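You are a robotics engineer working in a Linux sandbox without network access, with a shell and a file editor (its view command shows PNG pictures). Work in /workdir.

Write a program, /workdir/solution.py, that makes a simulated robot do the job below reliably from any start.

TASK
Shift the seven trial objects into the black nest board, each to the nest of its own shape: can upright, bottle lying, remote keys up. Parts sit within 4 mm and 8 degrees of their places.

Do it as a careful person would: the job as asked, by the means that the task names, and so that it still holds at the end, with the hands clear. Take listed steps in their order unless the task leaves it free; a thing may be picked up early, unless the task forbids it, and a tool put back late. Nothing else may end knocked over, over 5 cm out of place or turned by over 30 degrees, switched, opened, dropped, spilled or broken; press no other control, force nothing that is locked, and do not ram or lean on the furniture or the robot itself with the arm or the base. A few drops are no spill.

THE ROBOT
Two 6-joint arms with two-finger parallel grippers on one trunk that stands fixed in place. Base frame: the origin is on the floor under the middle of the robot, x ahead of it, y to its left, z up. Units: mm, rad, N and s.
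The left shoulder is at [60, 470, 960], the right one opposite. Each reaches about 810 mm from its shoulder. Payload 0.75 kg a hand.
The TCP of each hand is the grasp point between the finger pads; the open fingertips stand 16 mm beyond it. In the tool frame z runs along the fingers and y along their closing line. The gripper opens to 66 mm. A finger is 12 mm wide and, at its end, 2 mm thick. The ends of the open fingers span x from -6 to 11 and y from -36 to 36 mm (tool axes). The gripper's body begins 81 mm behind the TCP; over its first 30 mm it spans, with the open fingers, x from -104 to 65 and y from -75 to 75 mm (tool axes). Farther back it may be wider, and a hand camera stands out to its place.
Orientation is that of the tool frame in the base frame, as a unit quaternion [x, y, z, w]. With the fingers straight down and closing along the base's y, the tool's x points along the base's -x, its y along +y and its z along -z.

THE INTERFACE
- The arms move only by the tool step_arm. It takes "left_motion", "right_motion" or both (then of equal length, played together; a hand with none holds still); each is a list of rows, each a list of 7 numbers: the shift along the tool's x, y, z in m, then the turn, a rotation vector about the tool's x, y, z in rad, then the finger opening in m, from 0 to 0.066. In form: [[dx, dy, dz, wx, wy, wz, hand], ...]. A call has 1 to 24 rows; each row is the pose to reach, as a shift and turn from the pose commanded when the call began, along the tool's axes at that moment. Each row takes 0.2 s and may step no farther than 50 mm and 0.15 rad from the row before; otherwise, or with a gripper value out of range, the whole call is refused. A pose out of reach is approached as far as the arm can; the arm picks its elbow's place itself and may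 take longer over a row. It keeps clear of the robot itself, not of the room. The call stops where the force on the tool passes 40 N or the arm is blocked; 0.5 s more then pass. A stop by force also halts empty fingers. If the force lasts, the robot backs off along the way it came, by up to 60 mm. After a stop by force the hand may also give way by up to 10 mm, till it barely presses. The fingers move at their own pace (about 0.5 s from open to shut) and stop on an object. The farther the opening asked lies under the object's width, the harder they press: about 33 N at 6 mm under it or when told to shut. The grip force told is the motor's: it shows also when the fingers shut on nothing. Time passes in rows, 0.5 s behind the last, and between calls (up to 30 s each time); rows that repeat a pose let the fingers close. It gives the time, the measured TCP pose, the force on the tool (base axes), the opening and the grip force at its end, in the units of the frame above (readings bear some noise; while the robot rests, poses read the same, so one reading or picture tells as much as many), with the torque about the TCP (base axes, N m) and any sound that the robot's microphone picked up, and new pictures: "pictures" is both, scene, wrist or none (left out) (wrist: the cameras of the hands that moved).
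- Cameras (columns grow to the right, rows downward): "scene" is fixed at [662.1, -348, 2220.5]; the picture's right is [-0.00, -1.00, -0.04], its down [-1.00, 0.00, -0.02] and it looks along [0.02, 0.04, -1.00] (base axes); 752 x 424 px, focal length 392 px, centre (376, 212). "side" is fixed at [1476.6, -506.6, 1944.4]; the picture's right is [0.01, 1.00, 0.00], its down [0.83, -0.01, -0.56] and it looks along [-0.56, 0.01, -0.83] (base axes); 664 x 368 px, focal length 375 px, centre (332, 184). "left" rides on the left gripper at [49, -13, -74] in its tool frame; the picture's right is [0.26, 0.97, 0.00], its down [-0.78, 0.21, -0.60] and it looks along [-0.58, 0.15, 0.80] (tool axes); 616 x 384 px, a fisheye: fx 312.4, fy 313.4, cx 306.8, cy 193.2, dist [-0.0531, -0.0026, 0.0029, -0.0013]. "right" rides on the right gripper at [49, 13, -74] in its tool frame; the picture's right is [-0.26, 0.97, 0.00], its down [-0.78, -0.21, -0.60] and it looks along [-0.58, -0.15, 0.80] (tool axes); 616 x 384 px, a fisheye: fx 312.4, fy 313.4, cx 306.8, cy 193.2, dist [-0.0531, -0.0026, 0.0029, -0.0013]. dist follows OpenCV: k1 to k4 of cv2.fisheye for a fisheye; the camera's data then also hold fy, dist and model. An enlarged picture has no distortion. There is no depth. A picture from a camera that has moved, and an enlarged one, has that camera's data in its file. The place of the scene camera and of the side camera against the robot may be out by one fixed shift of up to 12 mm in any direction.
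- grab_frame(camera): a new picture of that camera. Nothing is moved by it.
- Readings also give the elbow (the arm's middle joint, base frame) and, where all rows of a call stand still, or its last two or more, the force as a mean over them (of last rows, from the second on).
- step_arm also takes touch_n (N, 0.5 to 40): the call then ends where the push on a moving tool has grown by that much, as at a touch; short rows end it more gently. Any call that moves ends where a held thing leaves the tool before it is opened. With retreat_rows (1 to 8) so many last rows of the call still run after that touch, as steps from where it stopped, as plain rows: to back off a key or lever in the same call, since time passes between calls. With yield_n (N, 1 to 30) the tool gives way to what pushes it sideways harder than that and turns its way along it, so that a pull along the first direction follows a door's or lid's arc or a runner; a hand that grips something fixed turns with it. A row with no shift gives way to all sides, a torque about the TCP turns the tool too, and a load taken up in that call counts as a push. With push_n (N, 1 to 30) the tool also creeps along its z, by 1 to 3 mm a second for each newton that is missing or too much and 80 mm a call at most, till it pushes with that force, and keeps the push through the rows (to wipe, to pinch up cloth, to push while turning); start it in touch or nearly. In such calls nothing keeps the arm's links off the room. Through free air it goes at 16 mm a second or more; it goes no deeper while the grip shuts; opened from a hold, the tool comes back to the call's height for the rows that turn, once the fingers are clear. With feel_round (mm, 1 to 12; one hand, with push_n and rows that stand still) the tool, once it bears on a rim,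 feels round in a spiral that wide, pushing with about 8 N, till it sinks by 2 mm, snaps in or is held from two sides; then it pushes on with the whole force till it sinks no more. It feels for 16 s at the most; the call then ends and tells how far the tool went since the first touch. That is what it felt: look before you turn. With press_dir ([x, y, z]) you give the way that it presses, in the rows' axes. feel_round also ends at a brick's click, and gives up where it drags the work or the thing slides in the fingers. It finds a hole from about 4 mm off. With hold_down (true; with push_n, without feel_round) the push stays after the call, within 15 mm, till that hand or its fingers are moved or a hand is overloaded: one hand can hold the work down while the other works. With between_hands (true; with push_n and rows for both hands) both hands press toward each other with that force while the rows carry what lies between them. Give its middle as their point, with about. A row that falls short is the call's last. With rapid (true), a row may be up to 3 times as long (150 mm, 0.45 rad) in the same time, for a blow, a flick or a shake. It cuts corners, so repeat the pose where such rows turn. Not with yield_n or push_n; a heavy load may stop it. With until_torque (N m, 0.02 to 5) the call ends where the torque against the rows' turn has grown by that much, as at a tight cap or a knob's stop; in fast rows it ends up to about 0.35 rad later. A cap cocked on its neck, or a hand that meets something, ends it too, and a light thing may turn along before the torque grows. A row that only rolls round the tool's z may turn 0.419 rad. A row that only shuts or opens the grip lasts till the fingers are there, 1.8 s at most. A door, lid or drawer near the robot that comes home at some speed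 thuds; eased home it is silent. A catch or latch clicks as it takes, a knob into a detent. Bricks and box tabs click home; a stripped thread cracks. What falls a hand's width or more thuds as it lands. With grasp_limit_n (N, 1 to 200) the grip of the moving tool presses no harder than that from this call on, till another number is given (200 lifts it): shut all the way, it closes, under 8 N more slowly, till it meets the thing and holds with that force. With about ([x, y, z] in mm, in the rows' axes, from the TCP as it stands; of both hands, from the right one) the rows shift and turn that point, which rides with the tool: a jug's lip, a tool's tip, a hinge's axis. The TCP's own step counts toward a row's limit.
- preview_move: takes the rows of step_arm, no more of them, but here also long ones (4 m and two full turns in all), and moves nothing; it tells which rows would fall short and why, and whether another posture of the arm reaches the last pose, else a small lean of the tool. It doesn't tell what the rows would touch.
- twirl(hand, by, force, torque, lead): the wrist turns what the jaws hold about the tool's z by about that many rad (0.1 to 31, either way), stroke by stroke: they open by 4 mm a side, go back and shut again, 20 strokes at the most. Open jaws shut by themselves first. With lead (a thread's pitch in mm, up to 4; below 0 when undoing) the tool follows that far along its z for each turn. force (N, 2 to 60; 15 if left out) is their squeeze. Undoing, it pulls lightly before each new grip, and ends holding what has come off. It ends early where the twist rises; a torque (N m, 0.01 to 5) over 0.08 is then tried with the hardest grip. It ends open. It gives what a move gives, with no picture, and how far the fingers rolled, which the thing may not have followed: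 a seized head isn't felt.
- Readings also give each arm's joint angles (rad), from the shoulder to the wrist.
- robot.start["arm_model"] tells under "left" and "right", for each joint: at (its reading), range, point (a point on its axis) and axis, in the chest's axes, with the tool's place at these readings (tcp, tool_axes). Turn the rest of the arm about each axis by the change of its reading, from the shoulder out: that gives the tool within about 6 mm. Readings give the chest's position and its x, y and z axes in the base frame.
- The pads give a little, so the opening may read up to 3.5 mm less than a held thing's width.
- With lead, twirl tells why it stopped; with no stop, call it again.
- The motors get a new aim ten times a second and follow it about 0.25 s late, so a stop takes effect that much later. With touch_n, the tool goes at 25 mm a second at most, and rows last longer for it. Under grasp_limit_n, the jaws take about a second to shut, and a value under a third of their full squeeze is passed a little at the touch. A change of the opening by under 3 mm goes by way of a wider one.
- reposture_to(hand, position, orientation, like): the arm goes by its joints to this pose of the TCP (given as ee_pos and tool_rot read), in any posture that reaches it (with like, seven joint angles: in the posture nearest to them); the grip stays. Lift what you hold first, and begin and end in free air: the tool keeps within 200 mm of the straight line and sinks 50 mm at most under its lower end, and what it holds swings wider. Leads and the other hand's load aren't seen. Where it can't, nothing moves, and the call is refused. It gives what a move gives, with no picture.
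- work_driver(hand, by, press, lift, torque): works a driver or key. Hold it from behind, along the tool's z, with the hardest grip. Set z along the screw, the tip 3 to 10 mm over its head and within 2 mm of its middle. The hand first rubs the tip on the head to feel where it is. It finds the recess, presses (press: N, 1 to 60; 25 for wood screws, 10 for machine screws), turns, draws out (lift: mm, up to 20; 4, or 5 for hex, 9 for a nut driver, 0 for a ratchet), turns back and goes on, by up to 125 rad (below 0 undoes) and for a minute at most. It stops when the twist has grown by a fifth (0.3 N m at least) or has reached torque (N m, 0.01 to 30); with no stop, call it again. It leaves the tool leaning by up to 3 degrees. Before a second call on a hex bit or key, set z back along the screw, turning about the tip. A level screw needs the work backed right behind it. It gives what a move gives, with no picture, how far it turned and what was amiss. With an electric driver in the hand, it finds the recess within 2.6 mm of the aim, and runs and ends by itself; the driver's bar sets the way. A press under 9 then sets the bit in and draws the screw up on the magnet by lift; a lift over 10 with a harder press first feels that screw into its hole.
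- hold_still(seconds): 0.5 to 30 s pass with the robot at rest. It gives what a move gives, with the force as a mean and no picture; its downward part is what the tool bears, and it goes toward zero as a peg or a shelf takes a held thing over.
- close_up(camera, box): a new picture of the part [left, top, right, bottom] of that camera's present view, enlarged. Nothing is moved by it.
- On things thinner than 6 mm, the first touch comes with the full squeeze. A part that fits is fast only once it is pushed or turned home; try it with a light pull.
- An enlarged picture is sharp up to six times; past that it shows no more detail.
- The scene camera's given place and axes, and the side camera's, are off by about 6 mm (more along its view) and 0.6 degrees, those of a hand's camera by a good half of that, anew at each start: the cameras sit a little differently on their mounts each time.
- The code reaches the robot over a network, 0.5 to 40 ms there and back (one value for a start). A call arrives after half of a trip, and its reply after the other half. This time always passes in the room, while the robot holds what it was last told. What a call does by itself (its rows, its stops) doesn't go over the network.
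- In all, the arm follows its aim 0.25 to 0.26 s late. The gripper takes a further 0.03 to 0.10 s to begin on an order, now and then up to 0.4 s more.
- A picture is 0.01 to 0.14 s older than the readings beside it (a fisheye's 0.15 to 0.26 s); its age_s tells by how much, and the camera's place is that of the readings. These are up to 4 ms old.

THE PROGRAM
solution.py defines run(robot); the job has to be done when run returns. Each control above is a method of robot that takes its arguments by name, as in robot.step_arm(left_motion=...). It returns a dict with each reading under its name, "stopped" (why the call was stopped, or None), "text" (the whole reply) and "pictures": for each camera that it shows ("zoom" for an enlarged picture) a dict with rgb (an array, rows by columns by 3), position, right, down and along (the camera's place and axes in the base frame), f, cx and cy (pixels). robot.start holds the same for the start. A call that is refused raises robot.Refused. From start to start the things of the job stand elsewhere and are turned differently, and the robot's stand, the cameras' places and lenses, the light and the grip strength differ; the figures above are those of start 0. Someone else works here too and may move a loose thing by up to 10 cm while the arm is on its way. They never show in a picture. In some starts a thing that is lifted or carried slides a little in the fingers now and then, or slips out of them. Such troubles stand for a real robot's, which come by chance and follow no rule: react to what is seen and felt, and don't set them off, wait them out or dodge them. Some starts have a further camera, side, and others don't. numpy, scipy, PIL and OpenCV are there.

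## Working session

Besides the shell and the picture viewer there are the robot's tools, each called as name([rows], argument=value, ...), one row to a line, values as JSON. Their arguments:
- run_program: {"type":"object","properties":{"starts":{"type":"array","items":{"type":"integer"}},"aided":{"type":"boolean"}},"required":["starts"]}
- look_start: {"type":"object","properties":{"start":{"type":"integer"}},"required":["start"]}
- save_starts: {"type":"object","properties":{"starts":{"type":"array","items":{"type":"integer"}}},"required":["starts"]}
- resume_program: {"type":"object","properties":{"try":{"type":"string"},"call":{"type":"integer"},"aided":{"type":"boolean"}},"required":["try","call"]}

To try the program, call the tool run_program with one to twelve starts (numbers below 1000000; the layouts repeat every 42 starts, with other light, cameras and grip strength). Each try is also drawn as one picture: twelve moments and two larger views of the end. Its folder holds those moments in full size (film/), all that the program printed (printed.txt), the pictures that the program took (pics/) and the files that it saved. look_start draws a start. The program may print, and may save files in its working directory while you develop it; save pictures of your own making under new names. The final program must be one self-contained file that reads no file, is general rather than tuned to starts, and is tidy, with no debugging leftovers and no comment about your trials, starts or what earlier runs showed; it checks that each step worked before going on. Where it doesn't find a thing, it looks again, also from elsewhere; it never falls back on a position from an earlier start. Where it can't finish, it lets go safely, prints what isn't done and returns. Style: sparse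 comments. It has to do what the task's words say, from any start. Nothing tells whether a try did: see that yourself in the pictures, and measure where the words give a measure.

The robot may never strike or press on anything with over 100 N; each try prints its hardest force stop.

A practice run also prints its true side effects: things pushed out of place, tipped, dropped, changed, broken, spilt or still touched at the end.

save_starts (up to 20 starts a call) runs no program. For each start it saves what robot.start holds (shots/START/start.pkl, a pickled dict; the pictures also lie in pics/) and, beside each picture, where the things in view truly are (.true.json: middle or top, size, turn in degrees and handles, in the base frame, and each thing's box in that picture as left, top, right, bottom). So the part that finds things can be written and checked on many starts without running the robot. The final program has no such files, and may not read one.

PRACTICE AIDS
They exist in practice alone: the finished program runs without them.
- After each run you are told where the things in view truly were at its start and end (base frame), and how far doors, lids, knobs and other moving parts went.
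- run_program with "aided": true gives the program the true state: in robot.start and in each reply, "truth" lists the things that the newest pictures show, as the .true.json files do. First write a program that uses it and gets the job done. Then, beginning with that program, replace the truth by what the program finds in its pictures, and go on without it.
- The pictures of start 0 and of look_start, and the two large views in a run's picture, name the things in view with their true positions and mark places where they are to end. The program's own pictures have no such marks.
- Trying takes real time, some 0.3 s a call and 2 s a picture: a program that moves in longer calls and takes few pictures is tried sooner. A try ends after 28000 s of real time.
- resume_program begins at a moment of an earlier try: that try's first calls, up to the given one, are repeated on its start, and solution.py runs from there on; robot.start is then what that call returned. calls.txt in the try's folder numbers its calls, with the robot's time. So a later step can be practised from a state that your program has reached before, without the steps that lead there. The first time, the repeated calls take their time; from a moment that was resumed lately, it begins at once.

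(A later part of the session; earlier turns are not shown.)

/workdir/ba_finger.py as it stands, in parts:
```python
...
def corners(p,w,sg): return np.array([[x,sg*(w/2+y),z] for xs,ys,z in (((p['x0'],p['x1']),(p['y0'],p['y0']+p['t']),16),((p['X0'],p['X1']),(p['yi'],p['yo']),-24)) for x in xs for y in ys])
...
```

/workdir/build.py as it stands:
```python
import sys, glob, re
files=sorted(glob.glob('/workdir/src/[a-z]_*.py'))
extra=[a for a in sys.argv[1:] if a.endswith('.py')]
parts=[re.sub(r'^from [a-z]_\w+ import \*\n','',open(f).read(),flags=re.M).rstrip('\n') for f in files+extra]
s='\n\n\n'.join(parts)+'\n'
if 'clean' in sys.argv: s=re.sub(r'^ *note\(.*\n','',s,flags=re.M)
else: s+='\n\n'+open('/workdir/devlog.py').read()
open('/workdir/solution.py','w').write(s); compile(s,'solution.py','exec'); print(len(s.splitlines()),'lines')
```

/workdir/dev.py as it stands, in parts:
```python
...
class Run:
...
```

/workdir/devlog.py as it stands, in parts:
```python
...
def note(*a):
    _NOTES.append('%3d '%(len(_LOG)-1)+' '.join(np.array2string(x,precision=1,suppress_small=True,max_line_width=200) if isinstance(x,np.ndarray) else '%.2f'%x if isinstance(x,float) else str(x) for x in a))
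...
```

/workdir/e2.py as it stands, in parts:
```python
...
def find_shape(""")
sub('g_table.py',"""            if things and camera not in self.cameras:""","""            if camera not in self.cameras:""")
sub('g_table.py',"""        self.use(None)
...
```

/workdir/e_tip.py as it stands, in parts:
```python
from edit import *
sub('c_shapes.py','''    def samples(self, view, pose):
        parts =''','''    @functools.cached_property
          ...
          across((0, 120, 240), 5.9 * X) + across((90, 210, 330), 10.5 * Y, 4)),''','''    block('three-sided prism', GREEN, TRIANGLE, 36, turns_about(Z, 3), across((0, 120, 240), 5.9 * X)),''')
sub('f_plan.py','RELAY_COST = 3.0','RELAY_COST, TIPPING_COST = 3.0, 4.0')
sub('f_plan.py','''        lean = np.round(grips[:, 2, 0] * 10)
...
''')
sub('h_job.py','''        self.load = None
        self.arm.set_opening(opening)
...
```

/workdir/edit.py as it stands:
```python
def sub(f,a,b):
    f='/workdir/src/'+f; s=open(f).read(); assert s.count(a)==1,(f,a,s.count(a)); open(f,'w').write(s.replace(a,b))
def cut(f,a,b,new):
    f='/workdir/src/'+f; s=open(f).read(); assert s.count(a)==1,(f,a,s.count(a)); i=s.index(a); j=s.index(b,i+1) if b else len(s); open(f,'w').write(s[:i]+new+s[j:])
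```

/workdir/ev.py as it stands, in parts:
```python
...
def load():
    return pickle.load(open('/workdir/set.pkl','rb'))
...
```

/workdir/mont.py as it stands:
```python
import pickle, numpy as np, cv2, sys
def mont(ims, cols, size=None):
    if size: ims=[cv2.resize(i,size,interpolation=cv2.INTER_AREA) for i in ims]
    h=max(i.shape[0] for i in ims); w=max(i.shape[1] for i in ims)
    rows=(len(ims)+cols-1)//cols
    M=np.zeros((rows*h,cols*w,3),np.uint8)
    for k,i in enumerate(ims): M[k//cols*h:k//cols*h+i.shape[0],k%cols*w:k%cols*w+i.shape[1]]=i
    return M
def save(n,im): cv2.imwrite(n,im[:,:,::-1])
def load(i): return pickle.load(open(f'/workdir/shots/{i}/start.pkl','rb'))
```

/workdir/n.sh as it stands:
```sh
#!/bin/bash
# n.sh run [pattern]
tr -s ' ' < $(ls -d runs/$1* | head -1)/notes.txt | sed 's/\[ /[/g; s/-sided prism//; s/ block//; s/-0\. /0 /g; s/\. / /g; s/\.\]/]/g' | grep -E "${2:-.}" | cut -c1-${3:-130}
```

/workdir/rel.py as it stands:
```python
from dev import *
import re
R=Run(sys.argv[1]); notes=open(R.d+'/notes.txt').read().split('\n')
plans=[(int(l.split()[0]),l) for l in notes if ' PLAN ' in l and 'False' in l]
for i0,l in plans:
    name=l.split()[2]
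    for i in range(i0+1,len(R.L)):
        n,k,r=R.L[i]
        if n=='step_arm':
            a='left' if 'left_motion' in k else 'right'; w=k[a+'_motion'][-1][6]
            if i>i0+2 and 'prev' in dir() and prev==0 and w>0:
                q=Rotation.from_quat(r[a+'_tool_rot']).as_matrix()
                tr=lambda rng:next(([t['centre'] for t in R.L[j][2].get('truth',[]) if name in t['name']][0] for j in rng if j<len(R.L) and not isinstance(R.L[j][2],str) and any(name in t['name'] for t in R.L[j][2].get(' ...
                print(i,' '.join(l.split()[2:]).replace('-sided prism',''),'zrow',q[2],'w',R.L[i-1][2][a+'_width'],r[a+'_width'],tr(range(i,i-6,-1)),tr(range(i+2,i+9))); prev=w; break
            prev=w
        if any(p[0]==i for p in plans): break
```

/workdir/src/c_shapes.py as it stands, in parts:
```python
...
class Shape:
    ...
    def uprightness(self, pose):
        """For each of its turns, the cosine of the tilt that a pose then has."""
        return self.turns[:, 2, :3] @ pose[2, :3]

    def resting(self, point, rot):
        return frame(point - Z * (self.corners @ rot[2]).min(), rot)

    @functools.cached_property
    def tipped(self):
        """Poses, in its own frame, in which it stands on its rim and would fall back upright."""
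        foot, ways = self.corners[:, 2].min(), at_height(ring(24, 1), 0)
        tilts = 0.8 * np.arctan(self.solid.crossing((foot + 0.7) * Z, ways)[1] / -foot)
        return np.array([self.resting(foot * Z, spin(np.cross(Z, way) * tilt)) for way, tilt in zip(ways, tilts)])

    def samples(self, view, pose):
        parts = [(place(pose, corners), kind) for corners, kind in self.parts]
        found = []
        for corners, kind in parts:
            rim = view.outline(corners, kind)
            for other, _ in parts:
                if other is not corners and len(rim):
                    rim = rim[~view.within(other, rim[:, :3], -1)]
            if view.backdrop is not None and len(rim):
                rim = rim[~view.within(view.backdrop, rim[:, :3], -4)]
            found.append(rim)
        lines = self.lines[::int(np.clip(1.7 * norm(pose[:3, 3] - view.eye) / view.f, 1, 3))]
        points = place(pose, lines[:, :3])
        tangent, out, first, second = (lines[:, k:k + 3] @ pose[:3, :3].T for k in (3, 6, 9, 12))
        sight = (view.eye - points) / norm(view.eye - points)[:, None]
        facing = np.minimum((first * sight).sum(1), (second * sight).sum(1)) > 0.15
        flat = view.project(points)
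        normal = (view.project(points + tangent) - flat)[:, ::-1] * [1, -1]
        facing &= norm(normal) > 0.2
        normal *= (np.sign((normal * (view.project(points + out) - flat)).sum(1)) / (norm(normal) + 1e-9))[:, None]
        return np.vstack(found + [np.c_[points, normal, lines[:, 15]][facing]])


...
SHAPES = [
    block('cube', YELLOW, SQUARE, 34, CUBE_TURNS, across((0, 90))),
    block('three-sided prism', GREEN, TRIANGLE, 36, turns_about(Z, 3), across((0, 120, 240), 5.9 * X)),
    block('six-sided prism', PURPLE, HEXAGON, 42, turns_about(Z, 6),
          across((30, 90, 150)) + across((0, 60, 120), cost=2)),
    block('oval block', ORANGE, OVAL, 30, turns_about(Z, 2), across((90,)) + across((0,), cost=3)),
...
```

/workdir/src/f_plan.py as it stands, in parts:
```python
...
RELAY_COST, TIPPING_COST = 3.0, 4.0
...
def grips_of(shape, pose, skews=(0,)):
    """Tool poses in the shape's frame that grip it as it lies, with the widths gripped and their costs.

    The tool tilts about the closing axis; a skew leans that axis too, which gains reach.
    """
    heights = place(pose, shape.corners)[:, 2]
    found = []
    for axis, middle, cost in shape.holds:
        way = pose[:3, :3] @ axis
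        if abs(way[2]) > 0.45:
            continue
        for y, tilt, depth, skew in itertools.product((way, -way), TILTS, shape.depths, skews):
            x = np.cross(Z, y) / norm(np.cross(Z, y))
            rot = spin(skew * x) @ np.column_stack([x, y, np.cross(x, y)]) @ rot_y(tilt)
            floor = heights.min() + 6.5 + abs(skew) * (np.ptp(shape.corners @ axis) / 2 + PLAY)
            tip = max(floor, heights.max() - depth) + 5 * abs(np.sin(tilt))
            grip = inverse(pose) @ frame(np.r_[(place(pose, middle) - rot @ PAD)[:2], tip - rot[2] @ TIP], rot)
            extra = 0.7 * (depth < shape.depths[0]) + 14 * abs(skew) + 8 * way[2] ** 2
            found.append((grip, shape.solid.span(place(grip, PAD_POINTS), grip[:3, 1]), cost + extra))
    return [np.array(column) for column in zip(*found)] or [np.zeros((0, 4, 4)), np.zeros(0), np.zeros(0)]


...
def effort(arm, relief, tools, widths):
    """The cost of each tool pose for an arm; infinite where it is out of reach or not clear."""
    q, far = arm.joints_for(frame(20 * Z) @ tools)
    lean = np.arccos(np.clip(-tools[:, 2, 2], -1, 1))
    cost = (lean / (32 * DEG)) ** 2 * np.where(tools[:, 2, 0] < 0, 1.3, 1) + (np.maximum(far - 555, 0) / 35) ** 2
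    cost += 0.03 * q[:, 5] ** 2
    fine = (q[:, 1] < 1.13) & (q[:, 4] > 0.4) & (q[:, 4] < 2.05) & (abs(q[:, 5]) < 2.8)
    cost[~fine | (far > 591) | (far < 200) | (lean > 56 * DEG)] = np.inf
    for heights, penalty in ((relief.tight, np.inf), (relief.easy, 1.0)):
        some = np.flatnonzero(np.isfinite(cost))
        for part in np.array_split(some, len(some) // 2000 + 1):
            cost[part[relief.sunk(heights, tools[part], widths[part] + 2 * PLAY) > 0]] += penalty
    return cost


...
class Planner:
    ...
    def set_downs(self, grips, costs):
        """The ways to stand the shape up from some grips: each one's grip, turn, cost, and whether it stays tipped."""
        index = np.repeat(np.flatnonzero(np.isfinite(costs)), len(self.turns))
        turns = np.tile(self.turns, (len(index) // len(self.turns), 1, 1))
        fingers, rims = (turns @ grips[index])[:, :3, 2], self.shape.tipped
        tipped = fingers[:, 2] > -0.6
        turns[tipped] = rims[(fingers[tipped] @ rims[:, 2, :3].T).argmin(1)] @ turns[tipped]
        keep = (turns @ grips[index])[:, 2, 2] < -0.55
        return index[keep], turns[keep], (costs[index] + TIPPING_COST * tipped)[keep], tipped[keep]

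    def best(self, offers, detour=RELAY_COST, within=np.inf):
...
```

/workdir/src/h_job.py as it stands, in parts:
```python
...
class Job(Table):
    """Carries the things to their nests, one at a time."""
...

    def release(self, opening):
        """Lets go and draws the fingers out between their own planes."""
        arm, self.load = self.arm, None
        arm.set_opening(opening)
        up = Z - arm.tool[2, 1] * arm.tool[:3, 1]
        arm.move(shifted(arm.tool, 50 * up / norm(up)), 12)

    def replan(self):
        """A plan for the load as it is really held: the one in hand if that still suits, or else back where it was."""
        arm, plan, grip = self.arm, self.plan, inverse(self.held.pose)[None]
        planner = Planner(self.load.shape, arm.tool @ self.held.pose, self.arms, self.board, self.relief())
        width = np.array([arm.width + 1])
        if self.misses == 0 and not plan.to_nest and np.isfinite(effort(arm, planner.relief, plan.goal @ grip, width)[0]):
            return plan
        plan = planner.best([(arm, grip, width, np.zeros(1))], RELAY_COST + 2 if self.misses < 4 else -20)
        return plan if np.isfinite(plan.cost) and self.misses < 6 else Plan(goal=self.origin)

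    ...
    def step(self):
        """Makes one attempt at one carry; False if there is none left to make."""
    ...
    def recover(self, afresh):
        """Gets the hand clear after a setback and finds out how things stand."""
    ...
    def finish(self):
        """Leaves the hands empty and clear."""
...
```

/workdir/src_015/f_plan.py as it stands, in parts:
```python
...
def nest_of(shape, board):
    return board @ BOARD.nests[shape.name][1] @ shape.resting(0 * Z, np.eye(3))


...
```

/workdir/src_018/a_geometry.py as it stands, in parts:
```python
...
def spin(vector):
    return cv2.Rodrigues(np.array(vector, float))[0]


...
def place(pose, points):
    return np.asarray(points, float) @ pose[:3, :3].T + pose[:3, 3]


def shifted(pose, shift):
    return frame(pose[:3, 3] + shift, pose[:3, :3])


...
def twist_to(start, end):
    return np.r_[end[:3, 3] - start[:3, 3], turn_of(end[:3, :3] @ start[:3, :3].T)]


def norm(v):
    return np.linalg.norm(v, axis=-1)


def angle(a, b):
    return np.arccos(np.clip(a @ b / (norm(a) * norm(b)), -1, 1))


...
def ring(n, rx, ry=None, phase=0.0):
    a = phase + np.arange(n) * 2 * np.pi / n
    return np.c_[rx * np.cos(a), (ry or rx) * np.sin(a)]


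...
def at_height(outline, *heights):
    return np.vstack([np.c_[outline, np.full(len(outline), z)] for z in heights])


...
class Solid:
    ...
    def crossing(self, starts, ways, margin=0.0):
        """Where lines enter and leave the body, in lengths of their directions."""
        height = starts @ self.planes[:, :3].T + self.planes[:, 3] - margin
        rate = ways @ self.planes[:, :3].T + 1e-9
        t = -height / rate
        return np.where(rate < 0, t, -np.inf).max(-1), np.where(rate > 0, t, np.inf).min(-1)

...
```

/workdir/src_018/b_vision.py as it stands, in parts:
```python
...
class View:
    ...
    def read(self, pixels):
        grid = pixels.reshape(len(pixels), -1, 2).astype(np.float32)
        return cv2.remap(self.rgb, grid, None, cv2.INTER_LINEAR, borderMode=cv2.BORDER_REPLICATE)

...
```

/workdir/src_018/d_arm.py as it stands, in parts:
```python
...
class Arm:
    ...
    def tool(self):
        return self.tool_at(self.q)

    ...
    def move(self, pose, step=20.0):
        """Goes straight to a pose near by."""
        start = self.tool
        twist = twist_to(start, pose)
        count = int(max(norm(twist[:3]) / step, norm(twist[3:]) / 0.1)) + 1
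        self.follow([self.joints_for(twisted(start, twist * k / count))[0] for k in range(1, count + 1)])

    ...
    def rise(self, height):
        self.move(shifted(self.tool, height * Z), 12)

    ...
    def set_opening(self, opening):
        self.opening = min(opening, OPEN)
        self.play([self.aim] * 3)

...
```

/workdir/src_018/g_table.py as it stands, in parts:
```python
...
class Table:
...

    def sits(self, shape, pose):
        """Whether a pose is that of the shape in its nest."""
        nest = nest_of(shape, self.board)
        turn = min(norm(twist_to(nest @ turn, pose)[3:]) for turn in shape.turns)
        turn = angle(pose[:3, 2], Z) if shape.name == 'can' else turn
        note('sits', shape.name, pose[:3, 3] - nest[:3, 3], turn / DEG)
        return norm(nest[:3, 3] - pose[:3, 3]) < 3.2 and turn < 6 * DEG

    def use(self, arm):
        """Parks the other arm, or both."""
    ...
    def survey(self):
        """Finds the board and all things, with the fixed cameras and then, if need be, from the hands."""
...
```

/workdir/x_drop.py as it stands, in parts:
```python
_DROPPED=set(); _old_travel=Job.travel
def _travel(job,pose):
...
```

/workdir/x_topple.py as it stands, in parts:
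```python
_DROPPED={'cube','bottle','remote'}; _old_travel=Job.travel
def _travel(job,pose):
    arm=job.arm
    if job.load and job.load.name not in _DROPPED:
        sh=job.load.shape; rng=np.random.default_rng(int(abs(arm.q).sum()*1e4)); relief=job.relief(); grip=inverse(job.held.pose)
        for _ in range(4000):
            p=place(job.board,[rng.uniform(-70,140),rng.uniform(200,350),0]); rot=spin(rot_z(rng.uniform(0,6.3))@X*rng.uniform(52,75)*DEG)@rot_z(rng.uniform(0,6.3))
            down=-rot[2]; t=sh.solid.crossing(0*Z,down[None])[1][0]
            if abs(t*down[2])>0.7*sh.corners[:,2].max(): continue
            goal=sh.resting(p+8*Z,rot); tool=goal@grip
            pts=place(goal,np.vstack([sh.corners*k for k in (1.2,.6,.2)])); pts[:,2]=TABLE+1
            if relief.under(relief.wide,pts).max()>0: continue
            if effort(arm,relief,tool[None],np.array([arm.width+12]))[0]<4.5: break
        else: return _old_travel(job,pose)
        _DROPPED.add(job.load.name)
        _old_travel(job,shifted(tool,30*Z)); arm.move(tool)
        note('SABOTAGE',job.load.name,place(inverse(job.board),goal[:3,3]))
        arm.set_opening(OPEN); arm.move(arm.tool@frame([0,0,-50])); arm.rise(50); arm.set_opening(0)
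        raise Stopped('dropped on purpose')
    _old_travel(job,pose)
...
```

resume_program(try="020_start107", call=361, aided=true)

```text
start 107: the program ran to its end; ended at 783 s after 11 calls; force stops 0; side effects: none; picture: runs/022_start107/film.png
truly, at the start (base frame, mm): mini can middle [275.0, 33.0, 794.0], turned -155.0 degrees; mini bottle middle [293.0, 158.0, 768.0], turned -176.0 degrees; mini remote middle [430.0, 144.0, 759.0], turned -150.0 degrees; wooden cube middle [308.0, -34.0, 767.0], turned 0.0 degrees; three-sided prism middle [417.0, 60.0, 768.0], turned -121.0 degrees; six-sided prism middle [236.0, -43.0, 771.0], turned 62.0 degrees; oval block middle [417.0, -13.0, 765.0], turned -17.0 degrees; wooden peg middle [493.0, -120.0, 793.0], turned -90.0 degrees; peg board middle [495.0, -180.0, 764.0], turned -88.0 degrees; wooden peg middle [560.0, -178.0, 785.0], turned -90.0 degrees; wooden peg middle [567.0, -238.0, 785.0], turned -90.0 degrees; turntable run button middle [588.0, -55.0, 790.0], slid to -0.0 (shut 0.0, open 2.0); tennis ball middle [530.0, -403.0, 787.0], turned -71.0 degrees; letter block middle [655.0, -195.0, 767.0], turned -78.0 degrees; small grey tray middle [530.0, -403.0, 761.0], turned -71.0 degrees
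truly, at the end (base frame, mm): mini can middle [287.0, -338.0, 800.0], turned 0.0 degrees; mini bottle middle [384.0, -144.0, 774.0], turned 96.0 degrees; mini remote middle [382.0, -295.0, 765.0], turned -90.0 degrees; wooden cube middle [287.0, -272.0, 773.0], turned 1.0 degrees; three-sided prism middle [313.0, -22.0, 768.0], turned -59.0 degrees; six-sided prism middle [289.0, -178.0, 787.0], turned 139.0 degrees; oval block middle [331.0, 57.0, 764.0], turned -133.0 degrees; wooden peg middle [493.0, -120.0, 793.0], turned -90.0 degrees; peg board middle [495.0, -180.0, 764.0], turned -88.0 degrees; turntable run button middle [588.0, -55.0, 790.0], slid to -0.0 (shut 0.0, open 2.0); wooden peg middle [560.0, -178.0, 785.0], turned -90.0 degrees; wooden peg middle [567.0, -238.0, 785.0], turned -90.0 degrees; letter block middle [655.0, -195.0, 767.0], turned -78.0 degrees; turntable platter middle [730.0, 25.0, 796.0], turned to 0.0 degrees (shut 0.0, open 360.0); scan turntable middle [728.0, 25.0, 901.0], turned -90.0 degrees; tennis ball middle [530.0, -403.0, 787.0], turned -71.0 degrees
truly, parts that move: turntable run button slides from 0 (shut) to 2 (open) mm: -0 at the start, -0 to -0 on the way, -0 at the end; turntable platter turns from 0 (shut) to 360 (open) degrees: 0 at the start, 0 to 0 on the way, 0 at the end
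held [([342.0, -23.0, 781.0], -59.0)]
open [([313.0, -22.0, 768.0], -59.0)]
back0 [([313.0, -22.0, 768.0], -59.0)]
back1 [([313.0, -22.0, 768.0], -59.0)]
back2 [([313.0, -22.0, 768.0], -59.0)]
back3 [([313.0, -22.0, 768.0], -59.0)]
```

View /workdir/runs/022_start107/seq.png

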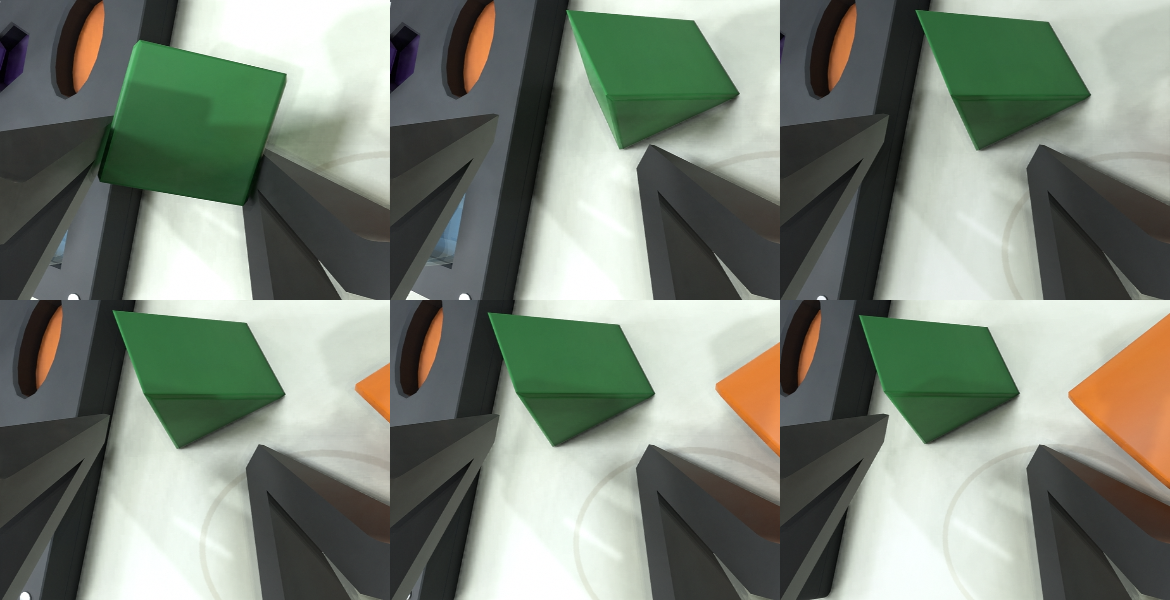

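```bash
cd /workdir && cat > e_tip2.py <<'E'
from edit import *
sub('f_plan.py','''            tip = max(floor, heights.max() - depth) + 5 * abs(np.sin(tilt))
''','''            tip = max(floor, min(heights.max() - depth, lowest)) + 5 * abs(np.sin(tilt))
''')
sub('f_plan.py','''    found = []
    for axis, middle, cost in shape.holds:''','''    lowest = pose[2, 3] - 5 if shape.uprightness(pose).max() < 0.5 else np.inf
    found = []
    for axis, middle, cost in shape.holds:''')
sub('f_plan.py','''        keep = (turns @ grips[index])[:, 2, 2] < -0.55
        return index[keep], turns[keep], (costs[index] + TIPPING_COST * tipped)[keep], tipped[keep]
''','''        rise = (turns @ grips[index])[:, 2, :3]
        costs, keep = costs[index] + tipped * (TIPPING_COST + 20 * abs(rise[:, 0] * rise[:, 1])), rise[:, 2] < -0.55
        return index[keep], turns[keep], costs[keep], tipped[keep]
''')
cut('h_job.py','    def release(self, opening):','    def replan','''    def release(self, opening):
        """Lets go and rises; a finger that lies under the thing is drawn out low, so that it lets it down."""
        arm, self.load = self.arm, None
        arm.set_opening(opening)
        if abs(arm.tool[2, 1]) > 0.45:
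            back = -arm.tool[:3, 2] * [1, 1, 0]
            arm.move(shifted(arm.tool, 32 * back / norm(back) + 10 * Z), 5)
        arm.rise(50)

''')
cut('g_table.py','    def sits(self, shape, pose):','    def use','''    def sits(self, shape, pose):
        """Whether a pose is that of the shape in its nest."""
        nest, foot = nest_of(shape, self.board), shape.corners.min(0) * Z
        pose = min(pose @ shape.turns, key=lambda turned: norm(twist_to(nest, turned)[3:]))
        turn = 0.8 * angle(pose[:3, 2], Z) if shape.name == 'can' else norm(twist_to(nest, pose)[3:])
        note('sits', shape.name, place(pose, foot) - place(nest, foot), turn / DEG)
        return norm(place(pose, foot) - place(nest, foot)) < 3.2 and turn < 6 * DEG

''')
E
python3 e_tip2.py
python3 - <<'E'
s=open('/workdir/x_topple.py').read()
s=s.replace("_DROPPED={'cube','bottle','remote'}","_DROPPED=set()").replace("if job.load and job.load.name not in _DROPPED:","if job.load and job.load.shape.uprightness(job.origin).max()>0.9:")
s+='''
def _run_only(job):
    arm=job.arms[0]; arm.set_opening(60); arm.rise(60)
    job.survey(); n=0
    for k in range(14):
        for t in job.things: t.tries=0 if t.name==ONLY else 99
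        try:
            if not job.step() : break
        except (Setback,Stopped) as e:
            note('TROUBLE',e); job.recover(False)
        if len(_LOG)>300: break
    job.finish()
Job.run=_run_only
ONLY='three-sided prism'
'''
open('/workdir/x_tiptest.py','w').write(s)
E
python3 build.py x_tiptest.py
```

```text
1735 lines
```

resume_program(try="020_start107", call=361, aided=true)

```text
start 107: the program ran to its end; ended at 1388 s after 303 calls; force stops 0; side effects: none; picture: runs/023_start107/film.png
truly, at the start (base frame, mm): mini can middle [275.0, 33.0, 794.0], turned -155.0 degrees; mini bottle middle [293.0, 158.0, 768.0], turned -176.0 degrees; mini remote middle [430.0, 144.0, 759.0], turned -150.0 degrees; wooden cube middle [308.0, -34.0, 767.0], turned 0.0 degrees; three-sided prism middle [417.0, 60.0, 768.0], turned -121.0 degrees; six-sided prism middle [236.0, -43.0, 771.0], turned 62.0 degrees; oval block middle [417.0, -13.0, 765.0], turned -17.0 degrees; wooden peg middle [493.0, -120.0, 793.0], turned -90.0 degrees; peg board middle [495.0, -180.0, 764.0], turned -88.0 degrees; wooden peg middle [560.0, -178.0, 785.0], turned -90.0 degrees; wooden peg middle [567.0, -238.0, 785.0], turned -90.0 degrees; turntable run button middle [588.0, -55.0, 790.0], slid to -0.0 (shut 0.0, open 2.0); tennis ball middle [530.0, -403.0, 787.0], turned -71.0 degrees; letter block middle [655.0, -195.0, 767.0], turned -78.0 degrees; small grey tray middle [530.0, -403.0, 761.0], turned -71.0 degrees
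truly, at the end (base frame, mm): mini can middle [287.0, -338.0, 800.0], turned 0.0 degrees; mini bottle middle [384.0, -146.0, 774.0], turned 96.0 degrees; mini remote middle [382.0, -295.0, 765.0], turned -90.0 degrees; wooden cube middle [287.0, -272.0, 773.0], turned 1.0 degrees; three-sided prism middle [427.0, 0.0, 768.0], turned 100.0 degrees; six-sided prism middle [289.0, -178.0, 787.0], turned 139.0 degrees; oval block middle [331.0, 55.0, 764.0], turned -138.0 degrees; tennis ball middle [530.0, -403.0, 787.0], turned -71.0 degrees; small grey tray middle [530.0, -403.0, 761.0], turned -71.0 degrees
truly, parts that move: turntable run button slides from 0 (shut) to 2 (open) mm: -0 at the start, -0 to -0 on the way, -0 at the end; turntable platter turns from 0 (shut) to 360 (open) degrees: 0 at the start, 0 to 0 on the way, 0 at the end
```

```bash
cd /workdir && ./n.sh 023_start107 'PLAN|MISS|TROUBLE|SABO|found three|missing \[.+\]|Error|cpu' 100; python3 rel.py 023_start107
```

```text
 9 found three 1.00 0.00 [-15 205.6 11.8] [-0.5 0.9 0 ] 0.20
 13 PLAN three left 14.80 False [5.9 -12 ]
 43 found three 0.95 0.10 [-7.6 212.5 18 ] [0 0 1] 0.20
 44 PLAN three right 0.02 True [0 0]
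 62 SABOTAGE three [78.8 308.7 36 ]
 66 TROUBLE dropped on purpose
 70 found three 0.79 0.00 [89.2 307.9 11.8] [-0.5 0.9 0 ] 0.20
 88 PLAN three left 15.98 False [-36 0.1]
113 found three 0.96 0.03 [8.4 180.1 11.8] [-0.5 0.9 0 ] 0.20
114 PLAN three left 14.10 False [-5.9 -12 ]
141 found three 0.94 0.12 [-7.5 215.1 17.9] [0 0 1] 0.20
142 PLAN three right 0.02 True [0 -0]
159 SABOTAGE three [92.1 272.1 29 ]
163 TROUBLE dropped on purpose
166 found three 0.89 0.00 [78 256.1 11.8] [-0.5 0.9 0 ] 0.20
173 PLAN three left 14.81 False [5.9 -12 ]
200 found three 0.96 0.12 [-8.2 214.1 18 ] [0 0 1] 0.20
201 PLAN three right 0.02 True [0 0]
219 SABOTAGE three [72.9 239.8 35.1]
223 TROUBLE dropped on purpose
226 found three 0.88 0.00 [100.8 223.8 11.8] [-0.5 0.9 0 ] 0.20
243 PLAN three left 14.12 False [-5.9 -11.9]
270 found three 1.00 0.25 [-8 216 17.9] [0 0 1] 0.20
271 PLAN three right 0.02 True [0 -0]
288 SABOTAGE three [116 232.4 30.7]
292 TROUBLE dropped on purpose
295 found three 1.00 0.00 [95.2 219.8 11.8] [-0.5 0.9 0 ] 0.20
cpu 137
40 three left 14.80 False [ 5.9 -12. ] zrow [-0.11  0.84 -0.53] w 35.6 52.3 [331.0, -7.0, 773.0] [318.0, -9.0, 768.0]
110 three left 15.98 False [-36. 0.1] zrow [ 0.25  0.76 -0.59] w 34.8 51.9 [350.0, -22.0, 777.0] [335.0, -40.0, 759.0]
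138 three left 14.10 False [ -5.9 -12. ] zrow [ 0.06  0.84 -0.53] w 35.8 53.3 [336.0, 2.0, 770.0] [326.0, 0.0, 768.0]
197 three left 14.81 False [ 5.9 -12. ] zrow [-0.09  0.84 -0.53] w 35.9 53.3 [328.0, -5.0, 772.0] [318.0, -8.0, 768.0]
267 three left 14.12 False [ -5.9 -11.9] zrow [ 0.03  0.84 -0.54] w 35.8 52.7 [336.0, 2.0, 770.0] None
```

```bash
cd /workdir && cat > e_tip3.py <<'E'
from edit import *
sub('f_plan.py','''max(floor, min(heights.max() - depth, lowest))''','''max(floor, heights.max() - depth)''')
sub('f_plan.py','''    lowest = pose[2, 3] - 5 if shape.uprightness(pose).max() < 0.5 else np.inf
''','')
sub('f_plan.py','''        rise = (turns @ grips[index])[:, 2, :3]
        costs, keep = costs[index] + tipped * (TIPPING_COST + 20 * abs(rise[:, 0] * rise[:, 1])), rise[:, 2] < -0.55
        return index[keep], turns[keep], costs[keep], tipped[keep]
''','''        keep = (turns @ grips[index])[:, 2, 2] < -0.53
        return index[keep], turns[keep], (costs[index] + TIPPING_COST * tipped)[keep], tipped[keep]
''')
sub('f_plan.py','(lean > 56 * DEG)','(lean > 58 * DEG)')
cut('c_shapes.py','    def tipped(self):','    def samples','''    def tipped(self):
        """Poses, in its own frame, in which it stands on a flat stretch of its rim, ready to be let down upright."""
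        foot, ways = self.corners.min(0) * Z, at_height(ring(24, 1), 0)
        rim = self.solid.crossing(foot + Z, ways)[1]
        tilt = (21 if self.name == 'can' else 36) * DEG
        return np.array([self.resting(foot, spin(np.cross(Z, way) * tilt)) for way in ways[rim < 1.02 * rim.min()]])

''')
sub('h_job.py','32 * back / norm(back) + 10 * Z','32 * back / norm(back) + 5 * Z')
E
python3 e_tip3.py; python3 -c "
from dev import *
print([(s.name,len(s.tipped)) for s in SHAPES])"; (OMP_NUM_THREADS=1 timeout 570 python3 cover.py lying 12 1 > v/c2.txt 2>&1 &) ; OMP_NUM_THREADS=1 timeout 570 python3 cover.py lying 12 0; cat v/c2.txt; python3 build.py x_tiptest.py
```

```text
[('cube', 4), ('three-sided prism', 3), ('six-sided prism', 6), ('oval block', 6), ('remote', 2), ('bottle', 2), ('can', 24)]
three-sided prism tips 12 none: 0 cost [10.8 12.9] 5.7s 
six-sided prism tips 3 none: 0 cost [ 8.9 10.6] 10.7s 
oval block tips 4 none: 0 cost [10.7 12.1] 12.8s 
can tips 4 none: 0 cost [ 7.8 11.6] 1.9s 
three-sided prism tips 12 none: 0 cost [10.5 10.9] 6.5s 
six-sided prism tips 1 none: 0 cost [7.9 9.7] 10.6s 
oval block tips 4 none: 0 cost [ 9.8 12.3] 11.7s 
can tips 5 none: 1 cost [ 8.2 13. ] 1.4s 89:[478,89][-4,209]
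1734 lines
```

resume_program(try="020_start107", call=361, aided=true)

```text
start 107: the program ran to its end; ended at 1455 s after 326 calls; force stops 0; side effects: none; picture: runs/024_start107/film.png
truly, at the start (base frame, mm): mini can middle [275.0, 33.0, 794.0], turned -155.0 degrees; mini bottle middle [293.0, 158.0, 768.0], turned -176.0 degrees; mini remote middle [430.0, 144.0, 759.0], turned -150.0 degrees; wooden cube middle [308.0, -34.0, 767.0], turned 0.0 degrees; three-sided prism middle [417.0, 60.0, 768.0], turned -121.0 degrees; six-sided prism middle [236.0, -43.0, 771.0], turned 62.0 degrees; oval block middle [417.0, -13.0, 765.0], turned -17.0 degrees; wooden peg middle [493.0, -120.0, 793.0], turned -90.0 degrees; peg board middle [495.0, -180.0, 764.0], turned -88.0 degrees; wooden peg middle [560.0, -178.0, 785.0], turned -90.0 degrees; wooden peg middle [567.0, -238.0, 785.0], turned -90.0 degrees; turntable run button middle [588.0, -55.0, 790.0], slid to -0.0 (shut 0.0, open 2.0); tennis ball middle [530.0, -403.0, 787.0], turned -71.0 degrees; letter block middle [655.0, -195.0, 767.0], turned -78.0 degrees; small grey tray middle [530.0, -403.0, 761.0], turned -71.0 degrees
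truly, at the end (base frame, mm): mini can middle [287.0, -338.0, 800.0], turned 0.0 degrees; mini bottle middle [384.0, -144.0, 774.0], turned 96.0 degrees; mini remote middle [382.0, -295.0, 765.0], turned -90.0 degrees; wooden cube middle [287.0, -272.0, 773.0], turned 1.0 degrees; three-sided prism middle [344.0, 2.0, 759.0], turned 99.0 degrees; six-sided prism middle [289.0, -178.0, 787.0], turned 139.0 degrees; oval block middle [331.0, 55.0, 764.0], turned -138.0 degrees; tennis ball middle [530.0, -403.0, 787.0], turned -71.0 degrees; small grey tray middle [530.0, -403.0, 761.0], turned -71.0 degrees
truly, parts that move: turntable run button slides from 0 (shut) to 2 (open) mm: -0 at the start, -0 to -0 on the way, -0 at the end; turntable platter turns from 0 (shut) to 360 (open) degrees: 0 at the start, 0 to 0 on the way, 0 at the end
```

```bash
cd /workdir && ./n.sh 024_start107 'PLAN|MISS|TROUBLE|SABO|found three|missing \[.+\]|Error|cpu' 100; python3 rel.py 024_start107
```

```text
 9 found three 1.00 0.00 [-15 205.5 11.8] [-0.5 0.9 0 ] 0.20
 13 PLAN three left 10.39 False [0 -0]
 41 found three 1.00 0.12 [33.2 199.5 17.9] [0 0 1] 0.20
 42 PLAN three right 0.03 True [0 -0]
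 61 SABOTAGE three [73.7 302.7 34.3]
 65 TROUBLE dropped on purpose
 69 found three 0.83 0.00 [88.3 289.5 11.8] [-0.5 0.9 0 ] 0.20
 75 PLAN three left 10.43 False [0 0]
 99 found three 0.92 0.19 [55.2 178.8 11.8] [-0.5 0.9 0 ] 0.20
100 PLAN three right 11.16 False [6 0]
126 found three 0.93 0.17 [62.3 207.1 11.8] [-0.5 0.9 0 ] 0.20
127 PLAN three right 10.56 False [6 -0.1]
154 found three 0.94 0.11 [12.9 218 11.8] [-0.5 0.9 0 ] 0.20
155 PLAN three left 10.38 False [0 -0]
180 found three 0.90 0.11 [57.8 214.3 18 ] [0 0 1] 0.20
181 PLAN three right 0.12 True [-6 -0]
199 SABOTAGE three [135.8 219.6 28.3]
203 TROUBLE dropped on purpose
206 found three 1.00 0.00 [120.3 214.6 11.8] [-0.5 0.9 0 ] 0.20
213 PLAN three right 10.86 False [12 -0]
240 found three 0.90 0.05 [22.4 217.6 11.8] [-0.5 0.9 0 ] 0.20
241 PLAN three left 10.45 False [0 -0]
266 found three 0.92 0.21 [48.9 185.1 11.8] [-0.5 0.9 0 ] 0.20
267 PLAN three right 11.17 False [6 0]
293 found three 0.97 0.23 [63 196.9 11.7] [-0.5 0.9 0 ] 0.20
294 PLAN three right 10.57 False [6 -0]
321 found three 0.99 0.14 [11.9 217.9 11.7] [-0.5 0.9 0 ] 0.20
cpu 182
38 three left 10.39 False [ 0. -0.] zrow [-0.02  0.83 -0.56] w 34.6 47.5 [386.0, -26.0, 774.0] None
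96 three left 10.43 False [0. 0.] zrow [ 0.04 -0.8  -0.6 ] w 34.5 52.0 [392.0, -38.0, 765.0] [392.0, -43.0, 759.0]
123 three right 11.16 False [6. 0.] zrow [ 0.12 -0.8  -0.58] w 34.9 53.0 [393.0, -9.0, 759.0] [393.0, -9.0, 759.0]
151 three right 10.56 False [ 6. -0.1] zrow [ 0.13 -0.8  -0.59] w 34.7 51.6 [346.0, -8.0, 759.0] [346.0, -8.0, 759.0]
177 three left 10.38 False [ 0. -0.] zrow [ 0.05 -0.79 -0.61] w 34.6 51.8 [386.0, -36.0, 766.0] [394.0, -11.0, 768.0]
237 three right 10.86 False [12. -0.] zrow [ 0.17 -0.81 -0.57] w 35.0 52.8 [354.0, 2.0, 759.0] [354.0, 2.0, 759.0]
263 three left 10.45 False [-0. -0.] zrow [ 0.04 -0.8  -0.6 ] w 35.0 52.6 [377.0, -36.0, 766.0] [376.0, -34.0, 759.0]
290 three right 11.17 False [6. 0.] zrow [ 0.13 -0.79 -0.59] w 35.0 52.9 [391.0, -29.0, 767.0] [396.0, -28.0, 759.0]
318 three right 10.57 False [ 6. -0.] zrow [ 0.13 -0.79 -0.59] w 34.8 51.9 [344.0, 2.0, 759.0] [344.0, 2.0, 759.0]
```

```bash
cd /workdir && python3 - <<'E'
from edit import *
cut('h_job.py','    def release(self, opening):','    def replan','''    def release(self, opening):
        """Lets go and rises; fingers above and below a tipped thing are drawn back level, which lets it down."""
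        arm, self.load = self.arm, None
        if abs(arm.tool[2, 1]) > 0.6:
            arm.set_opening(arm.width + 6)
            back = -arm.tool[:3, 2] * [1, 1, 0]
            arm.move(shifted(arm.tool, 32 * back / norm(back) + 3 * Z), 5)
        arm.set_opening(opening)
        arm.rise(50)

''')
E
python3 build.py x_tiptest.py
```

```text
1735 lines
```

resume_program(try="020_start107", call=361, aided=true)

```text
start 107: the program ran to its end; ended at 1489 s after 340 calls; force stops 2, the hardest at 40 N; side effects: none; picture: runs/025_start107/film.png
truly, at the start (base frame, mm): mini can middle [275.0, 33.0, 794.0], turned -155.0 degrees; mini bottle middle [293.0, 158.0, 768.0], turned -176.0 degrees; mini remote middle [430.0, 144.0, 759.0], turned -150.0 degrees; wooden cube middle [308.0, -34.0, 767.0], turned 0.0 degrees; three-sided prism middle [417.0, 60.0, 768.0], turned -121.0 degrees; six-sided prism middle [236.0, -43.0, 771.0], turned 62.0 degrees; oval block middle [417.0, -13.0, 765.0], turned -17.0 degrees; wooden peg middle [493.0, -120.0, 793.0], turned -90.0 degrees; peg board middle [495.0, -180.0, 764.0], turned -88.0 degrees; wooden peg middle [560.0, -178.0, 785.0], turned -90.0 degrees; wooden peg middle [567.0, -238.0, 785.0], turned -90.0 degrees; turntable run button middle [588.0, -55.0, 790.0], slid to -0.0 (shut 0.0, open 2.0); tennis ball middle [530.0, -403.0, 787.0], turned -71.0 degrees; letter block middle [655.0, -195.0, 767.0], turned -78.0 degrees; small grey tray middle [530.0, -403.0, 761.0], turned -71.0 degrees
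truly, at the end (base frame, mm): mini can middle [287.0, -338.0, 800.0], turned 0.0 degrees; mini bottle middle [384.0, -144.0, 774.0], turned 96.0 degrees; mini remote middle [382.0, -295.0, 765.0], turned -90.0 degrees; wooden cube middle [287.0, -272.0, 773.0], turned 1.0 degrees; three-sided prism middle [423.0, 25.0, 759.0], turned 134.0 degrees; six-sided prism middle [289.0, -178.0, 787.0], turned 139.0 degrees; oval block middle [331.0, 55.0, 764.0], turned -138.0 degrees; tennis ball middle [530.0, -403.0, 787.0], turned -71.0 degrees; small grey tray middle [530.0, -403.0, 761.0], turned -71.0 degrees
truly, parts that move: turntable run button slides from 0 (shut) to 2 (open) mm: -0 at the start, -0 to -0 on the way, -0 at the end; turntable platter turns from 0 (shut) to 360 (open) degrees: 0 at the start, 0 to 0 on the way, 0 at the end
```

```bash
cd /workdir && ./n.sh 025_start107 'PLAN|MISS|TROUBLE|found three|missing \[.+\]|Error|cpu' 100 | grep -v "dropped on"; python3 rel.py 025_start107
```

```text
 9 found three 1.00 0.00 [-15 205.6 11.8] [-0.5 0.9 0 ] 0.20
 13 PLAN three left 10.39 False [0 -0]
 42 found three 1.00 0.23 [37.7 197 17.9] [0 0 1] 0.20
 43 PLAN three right 0.03 True [0 -0]
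 68 found three 1.00 0.00 [51.8 203 11.8] [-0.5 0.9 0 ] 0.20
 75 PLAN three right 10.49 False [6 -0]
101 found three 0.97 0.11 [21.3 215.9 11.7] [-0.5 0.9 0 ] 0.20
102 PLAN three right 10.45 False [0 -0]
107 TROUBLE stopped in row 13 (right hand): the force on the tool passed its limit at 40 N (the read
110 found three 1.00 0.13 [28 229.1 11.8] [-0.5 0.9 0 ] 0.20
117 PLAN three right 10.57 False [0 0]
142 found three 0.99 0.29 [21.8 216.5 11.6] [-0.5 0.9 0 ] 0.20
143 PLAN three right 10.38 False [0 -0]
148 TROUBLE stopped in row 3 (right hand): the force on the tool passed its limit at 40 N (the readi
170 PLAN three right 10.38 False [0 -0.1]
195 found three 1.00 0.03 [26.1 213 11.7] [-0.5 0.9 0 ] 0.20
196 PLAN three left 10.57 False [0 -0]
222 found three 0.89 0.17 [57.3 209.3 18 ] [0 0 1] 0.20
223 PLAN three right 0.12 True [-6 0]
249 found three 0.88 0.00 [57.5 288.6 11.8] [-0.5 0.9 0 ] 0.20
267 PLAN three left 10.42 False [0 -0]
293 found three 0.88 0.15 [55.8 209.4 18 ] [0 0 1] 0.20
294 PLAN three right 0.11 True [0 0]
318 found three 1.00 0.00 [94.8 241.2 11.8] [-0.5 0.9 0 ] 0.20
cpu 196
38 three left 10.39 False [-0. -0.] zrow [-0.03  0.83 -0.56] w 34.5 40.8 [382.0, -27.0, 774.0] [364.0, -23.0, 768.0]
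97 three right 10.49 False [ 6. -0.] zrow [ 0.13 -0.8  -0.58] w 34.7 40.9 [354.0, -10.0, 759.0] [354.0, -10.0, 759.0]
138 three right 10.57 False [0. 0.] zrow [ 0.05 -0.82 -0.56] w 34.8 42.0 [346.0, -7.0, 766.0] [353.0, -9.0, 759.0]
191 three right 10.38 False [ 0. -0.1] zrow [ 0.06 -0.81 -0.59] w 34.6 40.9 [358.0, -13.0, 759.0] [358.0, -13.0, 759.0]
218 three left 10.57 False [-0. -0.] zrow [ 0.04 -0.79 -0.61] w 34.9 40.9 [388.0, -31.0, 769.0] [393.0, -16.0, 768.0]
289 three left 10.42 False [ 0. -0.] zrow [ 0.05 -0.79 -0.61] w 35.0 40.9 [377.0, -28.0, 768.0] [382.0, -13.0, 768.0]
```

```bash
cd /workdir && python3 - <<'E'
from dev import *
R=Run('025_start107')
def pr(a,b):
  for i in range(a,b):
    n,k,r=R.L[i]
    if n=='step_arm':
        a='left' if 'left_motion' in k else 'right'; q=Rotation.from_quat(r[a+'_tool_rot']).as_matrix()
        print(i,len(k[a+'_motion']),np.array(r[a+'_ee_pos']),q[2],'w',r[a+'_width'],np.array(r[a+'_ft_force']),np.array(r[a+'_joint angles'])[[0,1,3,4,5,6]],(r['stopped'] or '')[:20])
    else: print(i,n,[(t['centre'],t.get('yaw')) for t in r.get('truth',[]) if 'three' in t['name']])
pr(94,108); pr(141,149); pr(215,222)
print(R.L[107][2]['text'][:500])
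E
./n.sh 025_start107 'HELD|held|aim|down|located' 110 | awk '($1>=88 && $1<=101)'
```

```text
94 close_up [([342.0, -9.0, 788.0], 46.0)]
95 5 [309.6  18.  793.5] [ 0.13 -0.81 -0.58] w 34.7 [-0.8 -7.3  4.3] [ 1.38  0.82  1.54 -1.29  0.93  0.42] 
96 7 [309.1  17.7 792.7] [ 0.13 -0.8  -0.58] w 34.7 [-2.1 -7.3  4. ] [ 1.38  0.82  1.54 -1.29  0.93  0.42] 
97 3 [309.3  19.1 793.1] [ 0.13 -0.8  -0.58] w 40.9 [-1.6 -5.   4.5] [ 1.38  0.82  1.54 -1.29  0.92  0.42] 
98 10 [301.5  16.8 801.3] [ 0.13 -0.8  -0.59] w 40.9 [ 3.8 13.5 -9.4] [ 1.4   0.79  1.55 -1.26  0.94  0.41] 
99 3 [301.1  16.8 801.5] [ 0.13 -0.8  -0.59] w 51.9 [ 3.  12.2 -8.3] [ 1.4   0.79  1.55 -1.26  0.94  0.41] 
100 8 [300.7  17.2 803.1] [ 0.17 -0.79 -0.59] w 51.9 [ 2.2  9.7 -9.6] [ 1.4   0.79  1.55 -1.26  0.94  0.35] 
101 close_up [([354.0, -10.0, 759.0], 93.0)]
102 close_up [([354.0, -10.0, 759.0], 93.0)]
103 10 [300.3  17.4 805.4] [ 0.16 -0.79 -0.59] w 51.9 [ 1.1  1.5 -5.2] [ 1.4   0.78  1.55 -1.26  0.94  0.35] 
 90 held three 49 0.98 [0.1 0 -0.1 0 -0.2 -0.1] 34.70
 90 located right False [0.6 2.2 0.9 -0.1 0.1 0.2] boa 28/0.96 bot 18/1.00
 91 aim 22.00 [2.4 -1.4 -0.6 -0.3 0.2 -0.3]
 92 held three 49 1.00 [0 0 0.1 0 -0.1 0 ] 34.70
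 92 located right False [-1 -0.2 0.8 0.3 -0.1 -0.3] boa 29/1.00 ova 35/0.86
 93 aim 7.00 [1.7 -1.6 11.6 0.2 0 -0.5]
 94 held three 49 1.00 [0 0 0 0 0 0] 34.70
 94 located right False [-0.3 0.4 -0.2 0 -0.1 -0.1] boa 29/1.00 ova 39/0.85
 95 aim 3.00 [0.2 0.1 15.4 0.3 -0.1 -0.4]
 96 down 0.50 [-0.7 -0.5 16.7 0.2 0.3 -0.5]
101 located right False [-0.1 -0.4 -1 0.1 -0.2 -0.2] boa 34/1.00 thr 60/0.23 ova 33/1.00 bot 19/1.00Traceback (most recent call last):
  File "<stdin>", line 10, in <module>
  File "<stdin>", line 9, in pr
AttributeError: 'str' object has no attribute 'get'
```

```bash
cd /workdir && python3 - <<'E'
from dev import *
R=Run('025_start107')
def pr(rng):
  for i in rng:
    n,k,r=R.L[i]
    if isinstance(r,str): print(i,n,r[:200])
    elif n=='step_arm':
        a='left' if 'left_motion' in k else 'right'; q=Rotation.from_quat(r[a+'_tool_rot']).as_matrix(); p=np.array(r[a+'_ee_pos'])
        print(i,p,'wrist',(p-200*q[:,2]).round(),'elbow',np.round(r[a+'_elbow']),np.array(r[a+'_ft_force']),r['text'][:110].split('\n')[0])
pr([89,91,93,95,98,100,103,104,105,106,107,137,139,141,144,145,146,147,148])
E
```

```text
89 [310.   20.3 890.3] wrist [ 147.   -6. 1004.] elbow [  99. -251. 1170.] [ 1.9 11.8 -5.3] time: 972.4
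91 [310.8  16.9 797.5] wrist [150.  -7. 914.] elbow [ 112. -216. 1124.] [ -2.  -12.9   5.7] time: 978.4
93 [310.7  17.5 793.4] wrist [149.  -7. 909.] elbow [ 110. -212. 1120.] [-0.8 -9.5  5.8] time: 979.7
95 [309.6  18.  793.5] wrist [148.  -7. 909.] elbow [ 110. -212. 1120.] [-0.8 -7.3  4.3] time: 980.9
98 [301.5  16.8 801.3] wrist [141.  -7. 919.] elbow [ 103. -220. 1126.] [ 3.8 13.5 -9.4] time: 984.9
100 [300.7  17.2 803.1] wrist [141.  -6. 921.] elbow [ 104. -220. 1129.] [ 2.2  9.7 -9.6] time: 986.9
103 [300.3  17.4 805.4] wrist [140.  -6. 923.] elbow [ 106. -219. 1130.] [ 1.1  1.5 -5.2] time: 995.7
104 reposture_to it found no way there; nothing moved
105 [300.3  17.6 805.7] wrist [140.  -6. 923.] elbow [ 105. -218. 1130.] [ 1.1  2.2 -6.6] time: 996.9
106 [300.3  18.  806.5] wrist [140.  -6. 924.] elbow [ 105. -218. 1130.] [ 0.   1.7 -4.7] time: 998.1
107 [371.8  -8.7 781.1] wrist [255.  19. 941.] elbow [ 161. -215. 1099.] [-0.7  1.   3.4] time: 1001.1
137 [315.4  28.4 780.9] wrist [153.  47. 896.] elbow [ 109. -189. 1070.] [-0.1  4.1  3.8] time: 1066.4
139 [317.9  28.2 783.4] wrist [153.  48. 896.] elbow [ 113. -189. 1072.] [ 0.  -7.6  6.8] time: 1068.9
141 [316.4  27.7 781.6] wrist [152.  48. 894.] elbow [ 112. -190. 1072.] [-1.  -8.4  5.5] time: 1070.9
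144 [316.2  27.8 781.4] wrist [152.  48. 894.] elbow [ 112. -190. 1072.] [-0.7 -5.8  6. ] time: 1080.3
145 reposture_to it found no way there; nothing moved
146 [316.2  27.8 781.4] wrist [152.  48. 894.] elbow [ 112. -190. 1072.] [-0.2 -5.4  4.6] time: 1081.4
147 [317.3  28.  783.4] wrist [152.  48. 894.] elbow [ 112. -190. 1072.] [-1.3 -9.8  7.1] time: 1082.7
148 [322.8  28.9 783.5] wrist [158.  53. 895.] elbow [ 114. -186. 1066.] [-3.   4.5  6.9] time: 1083.8
```

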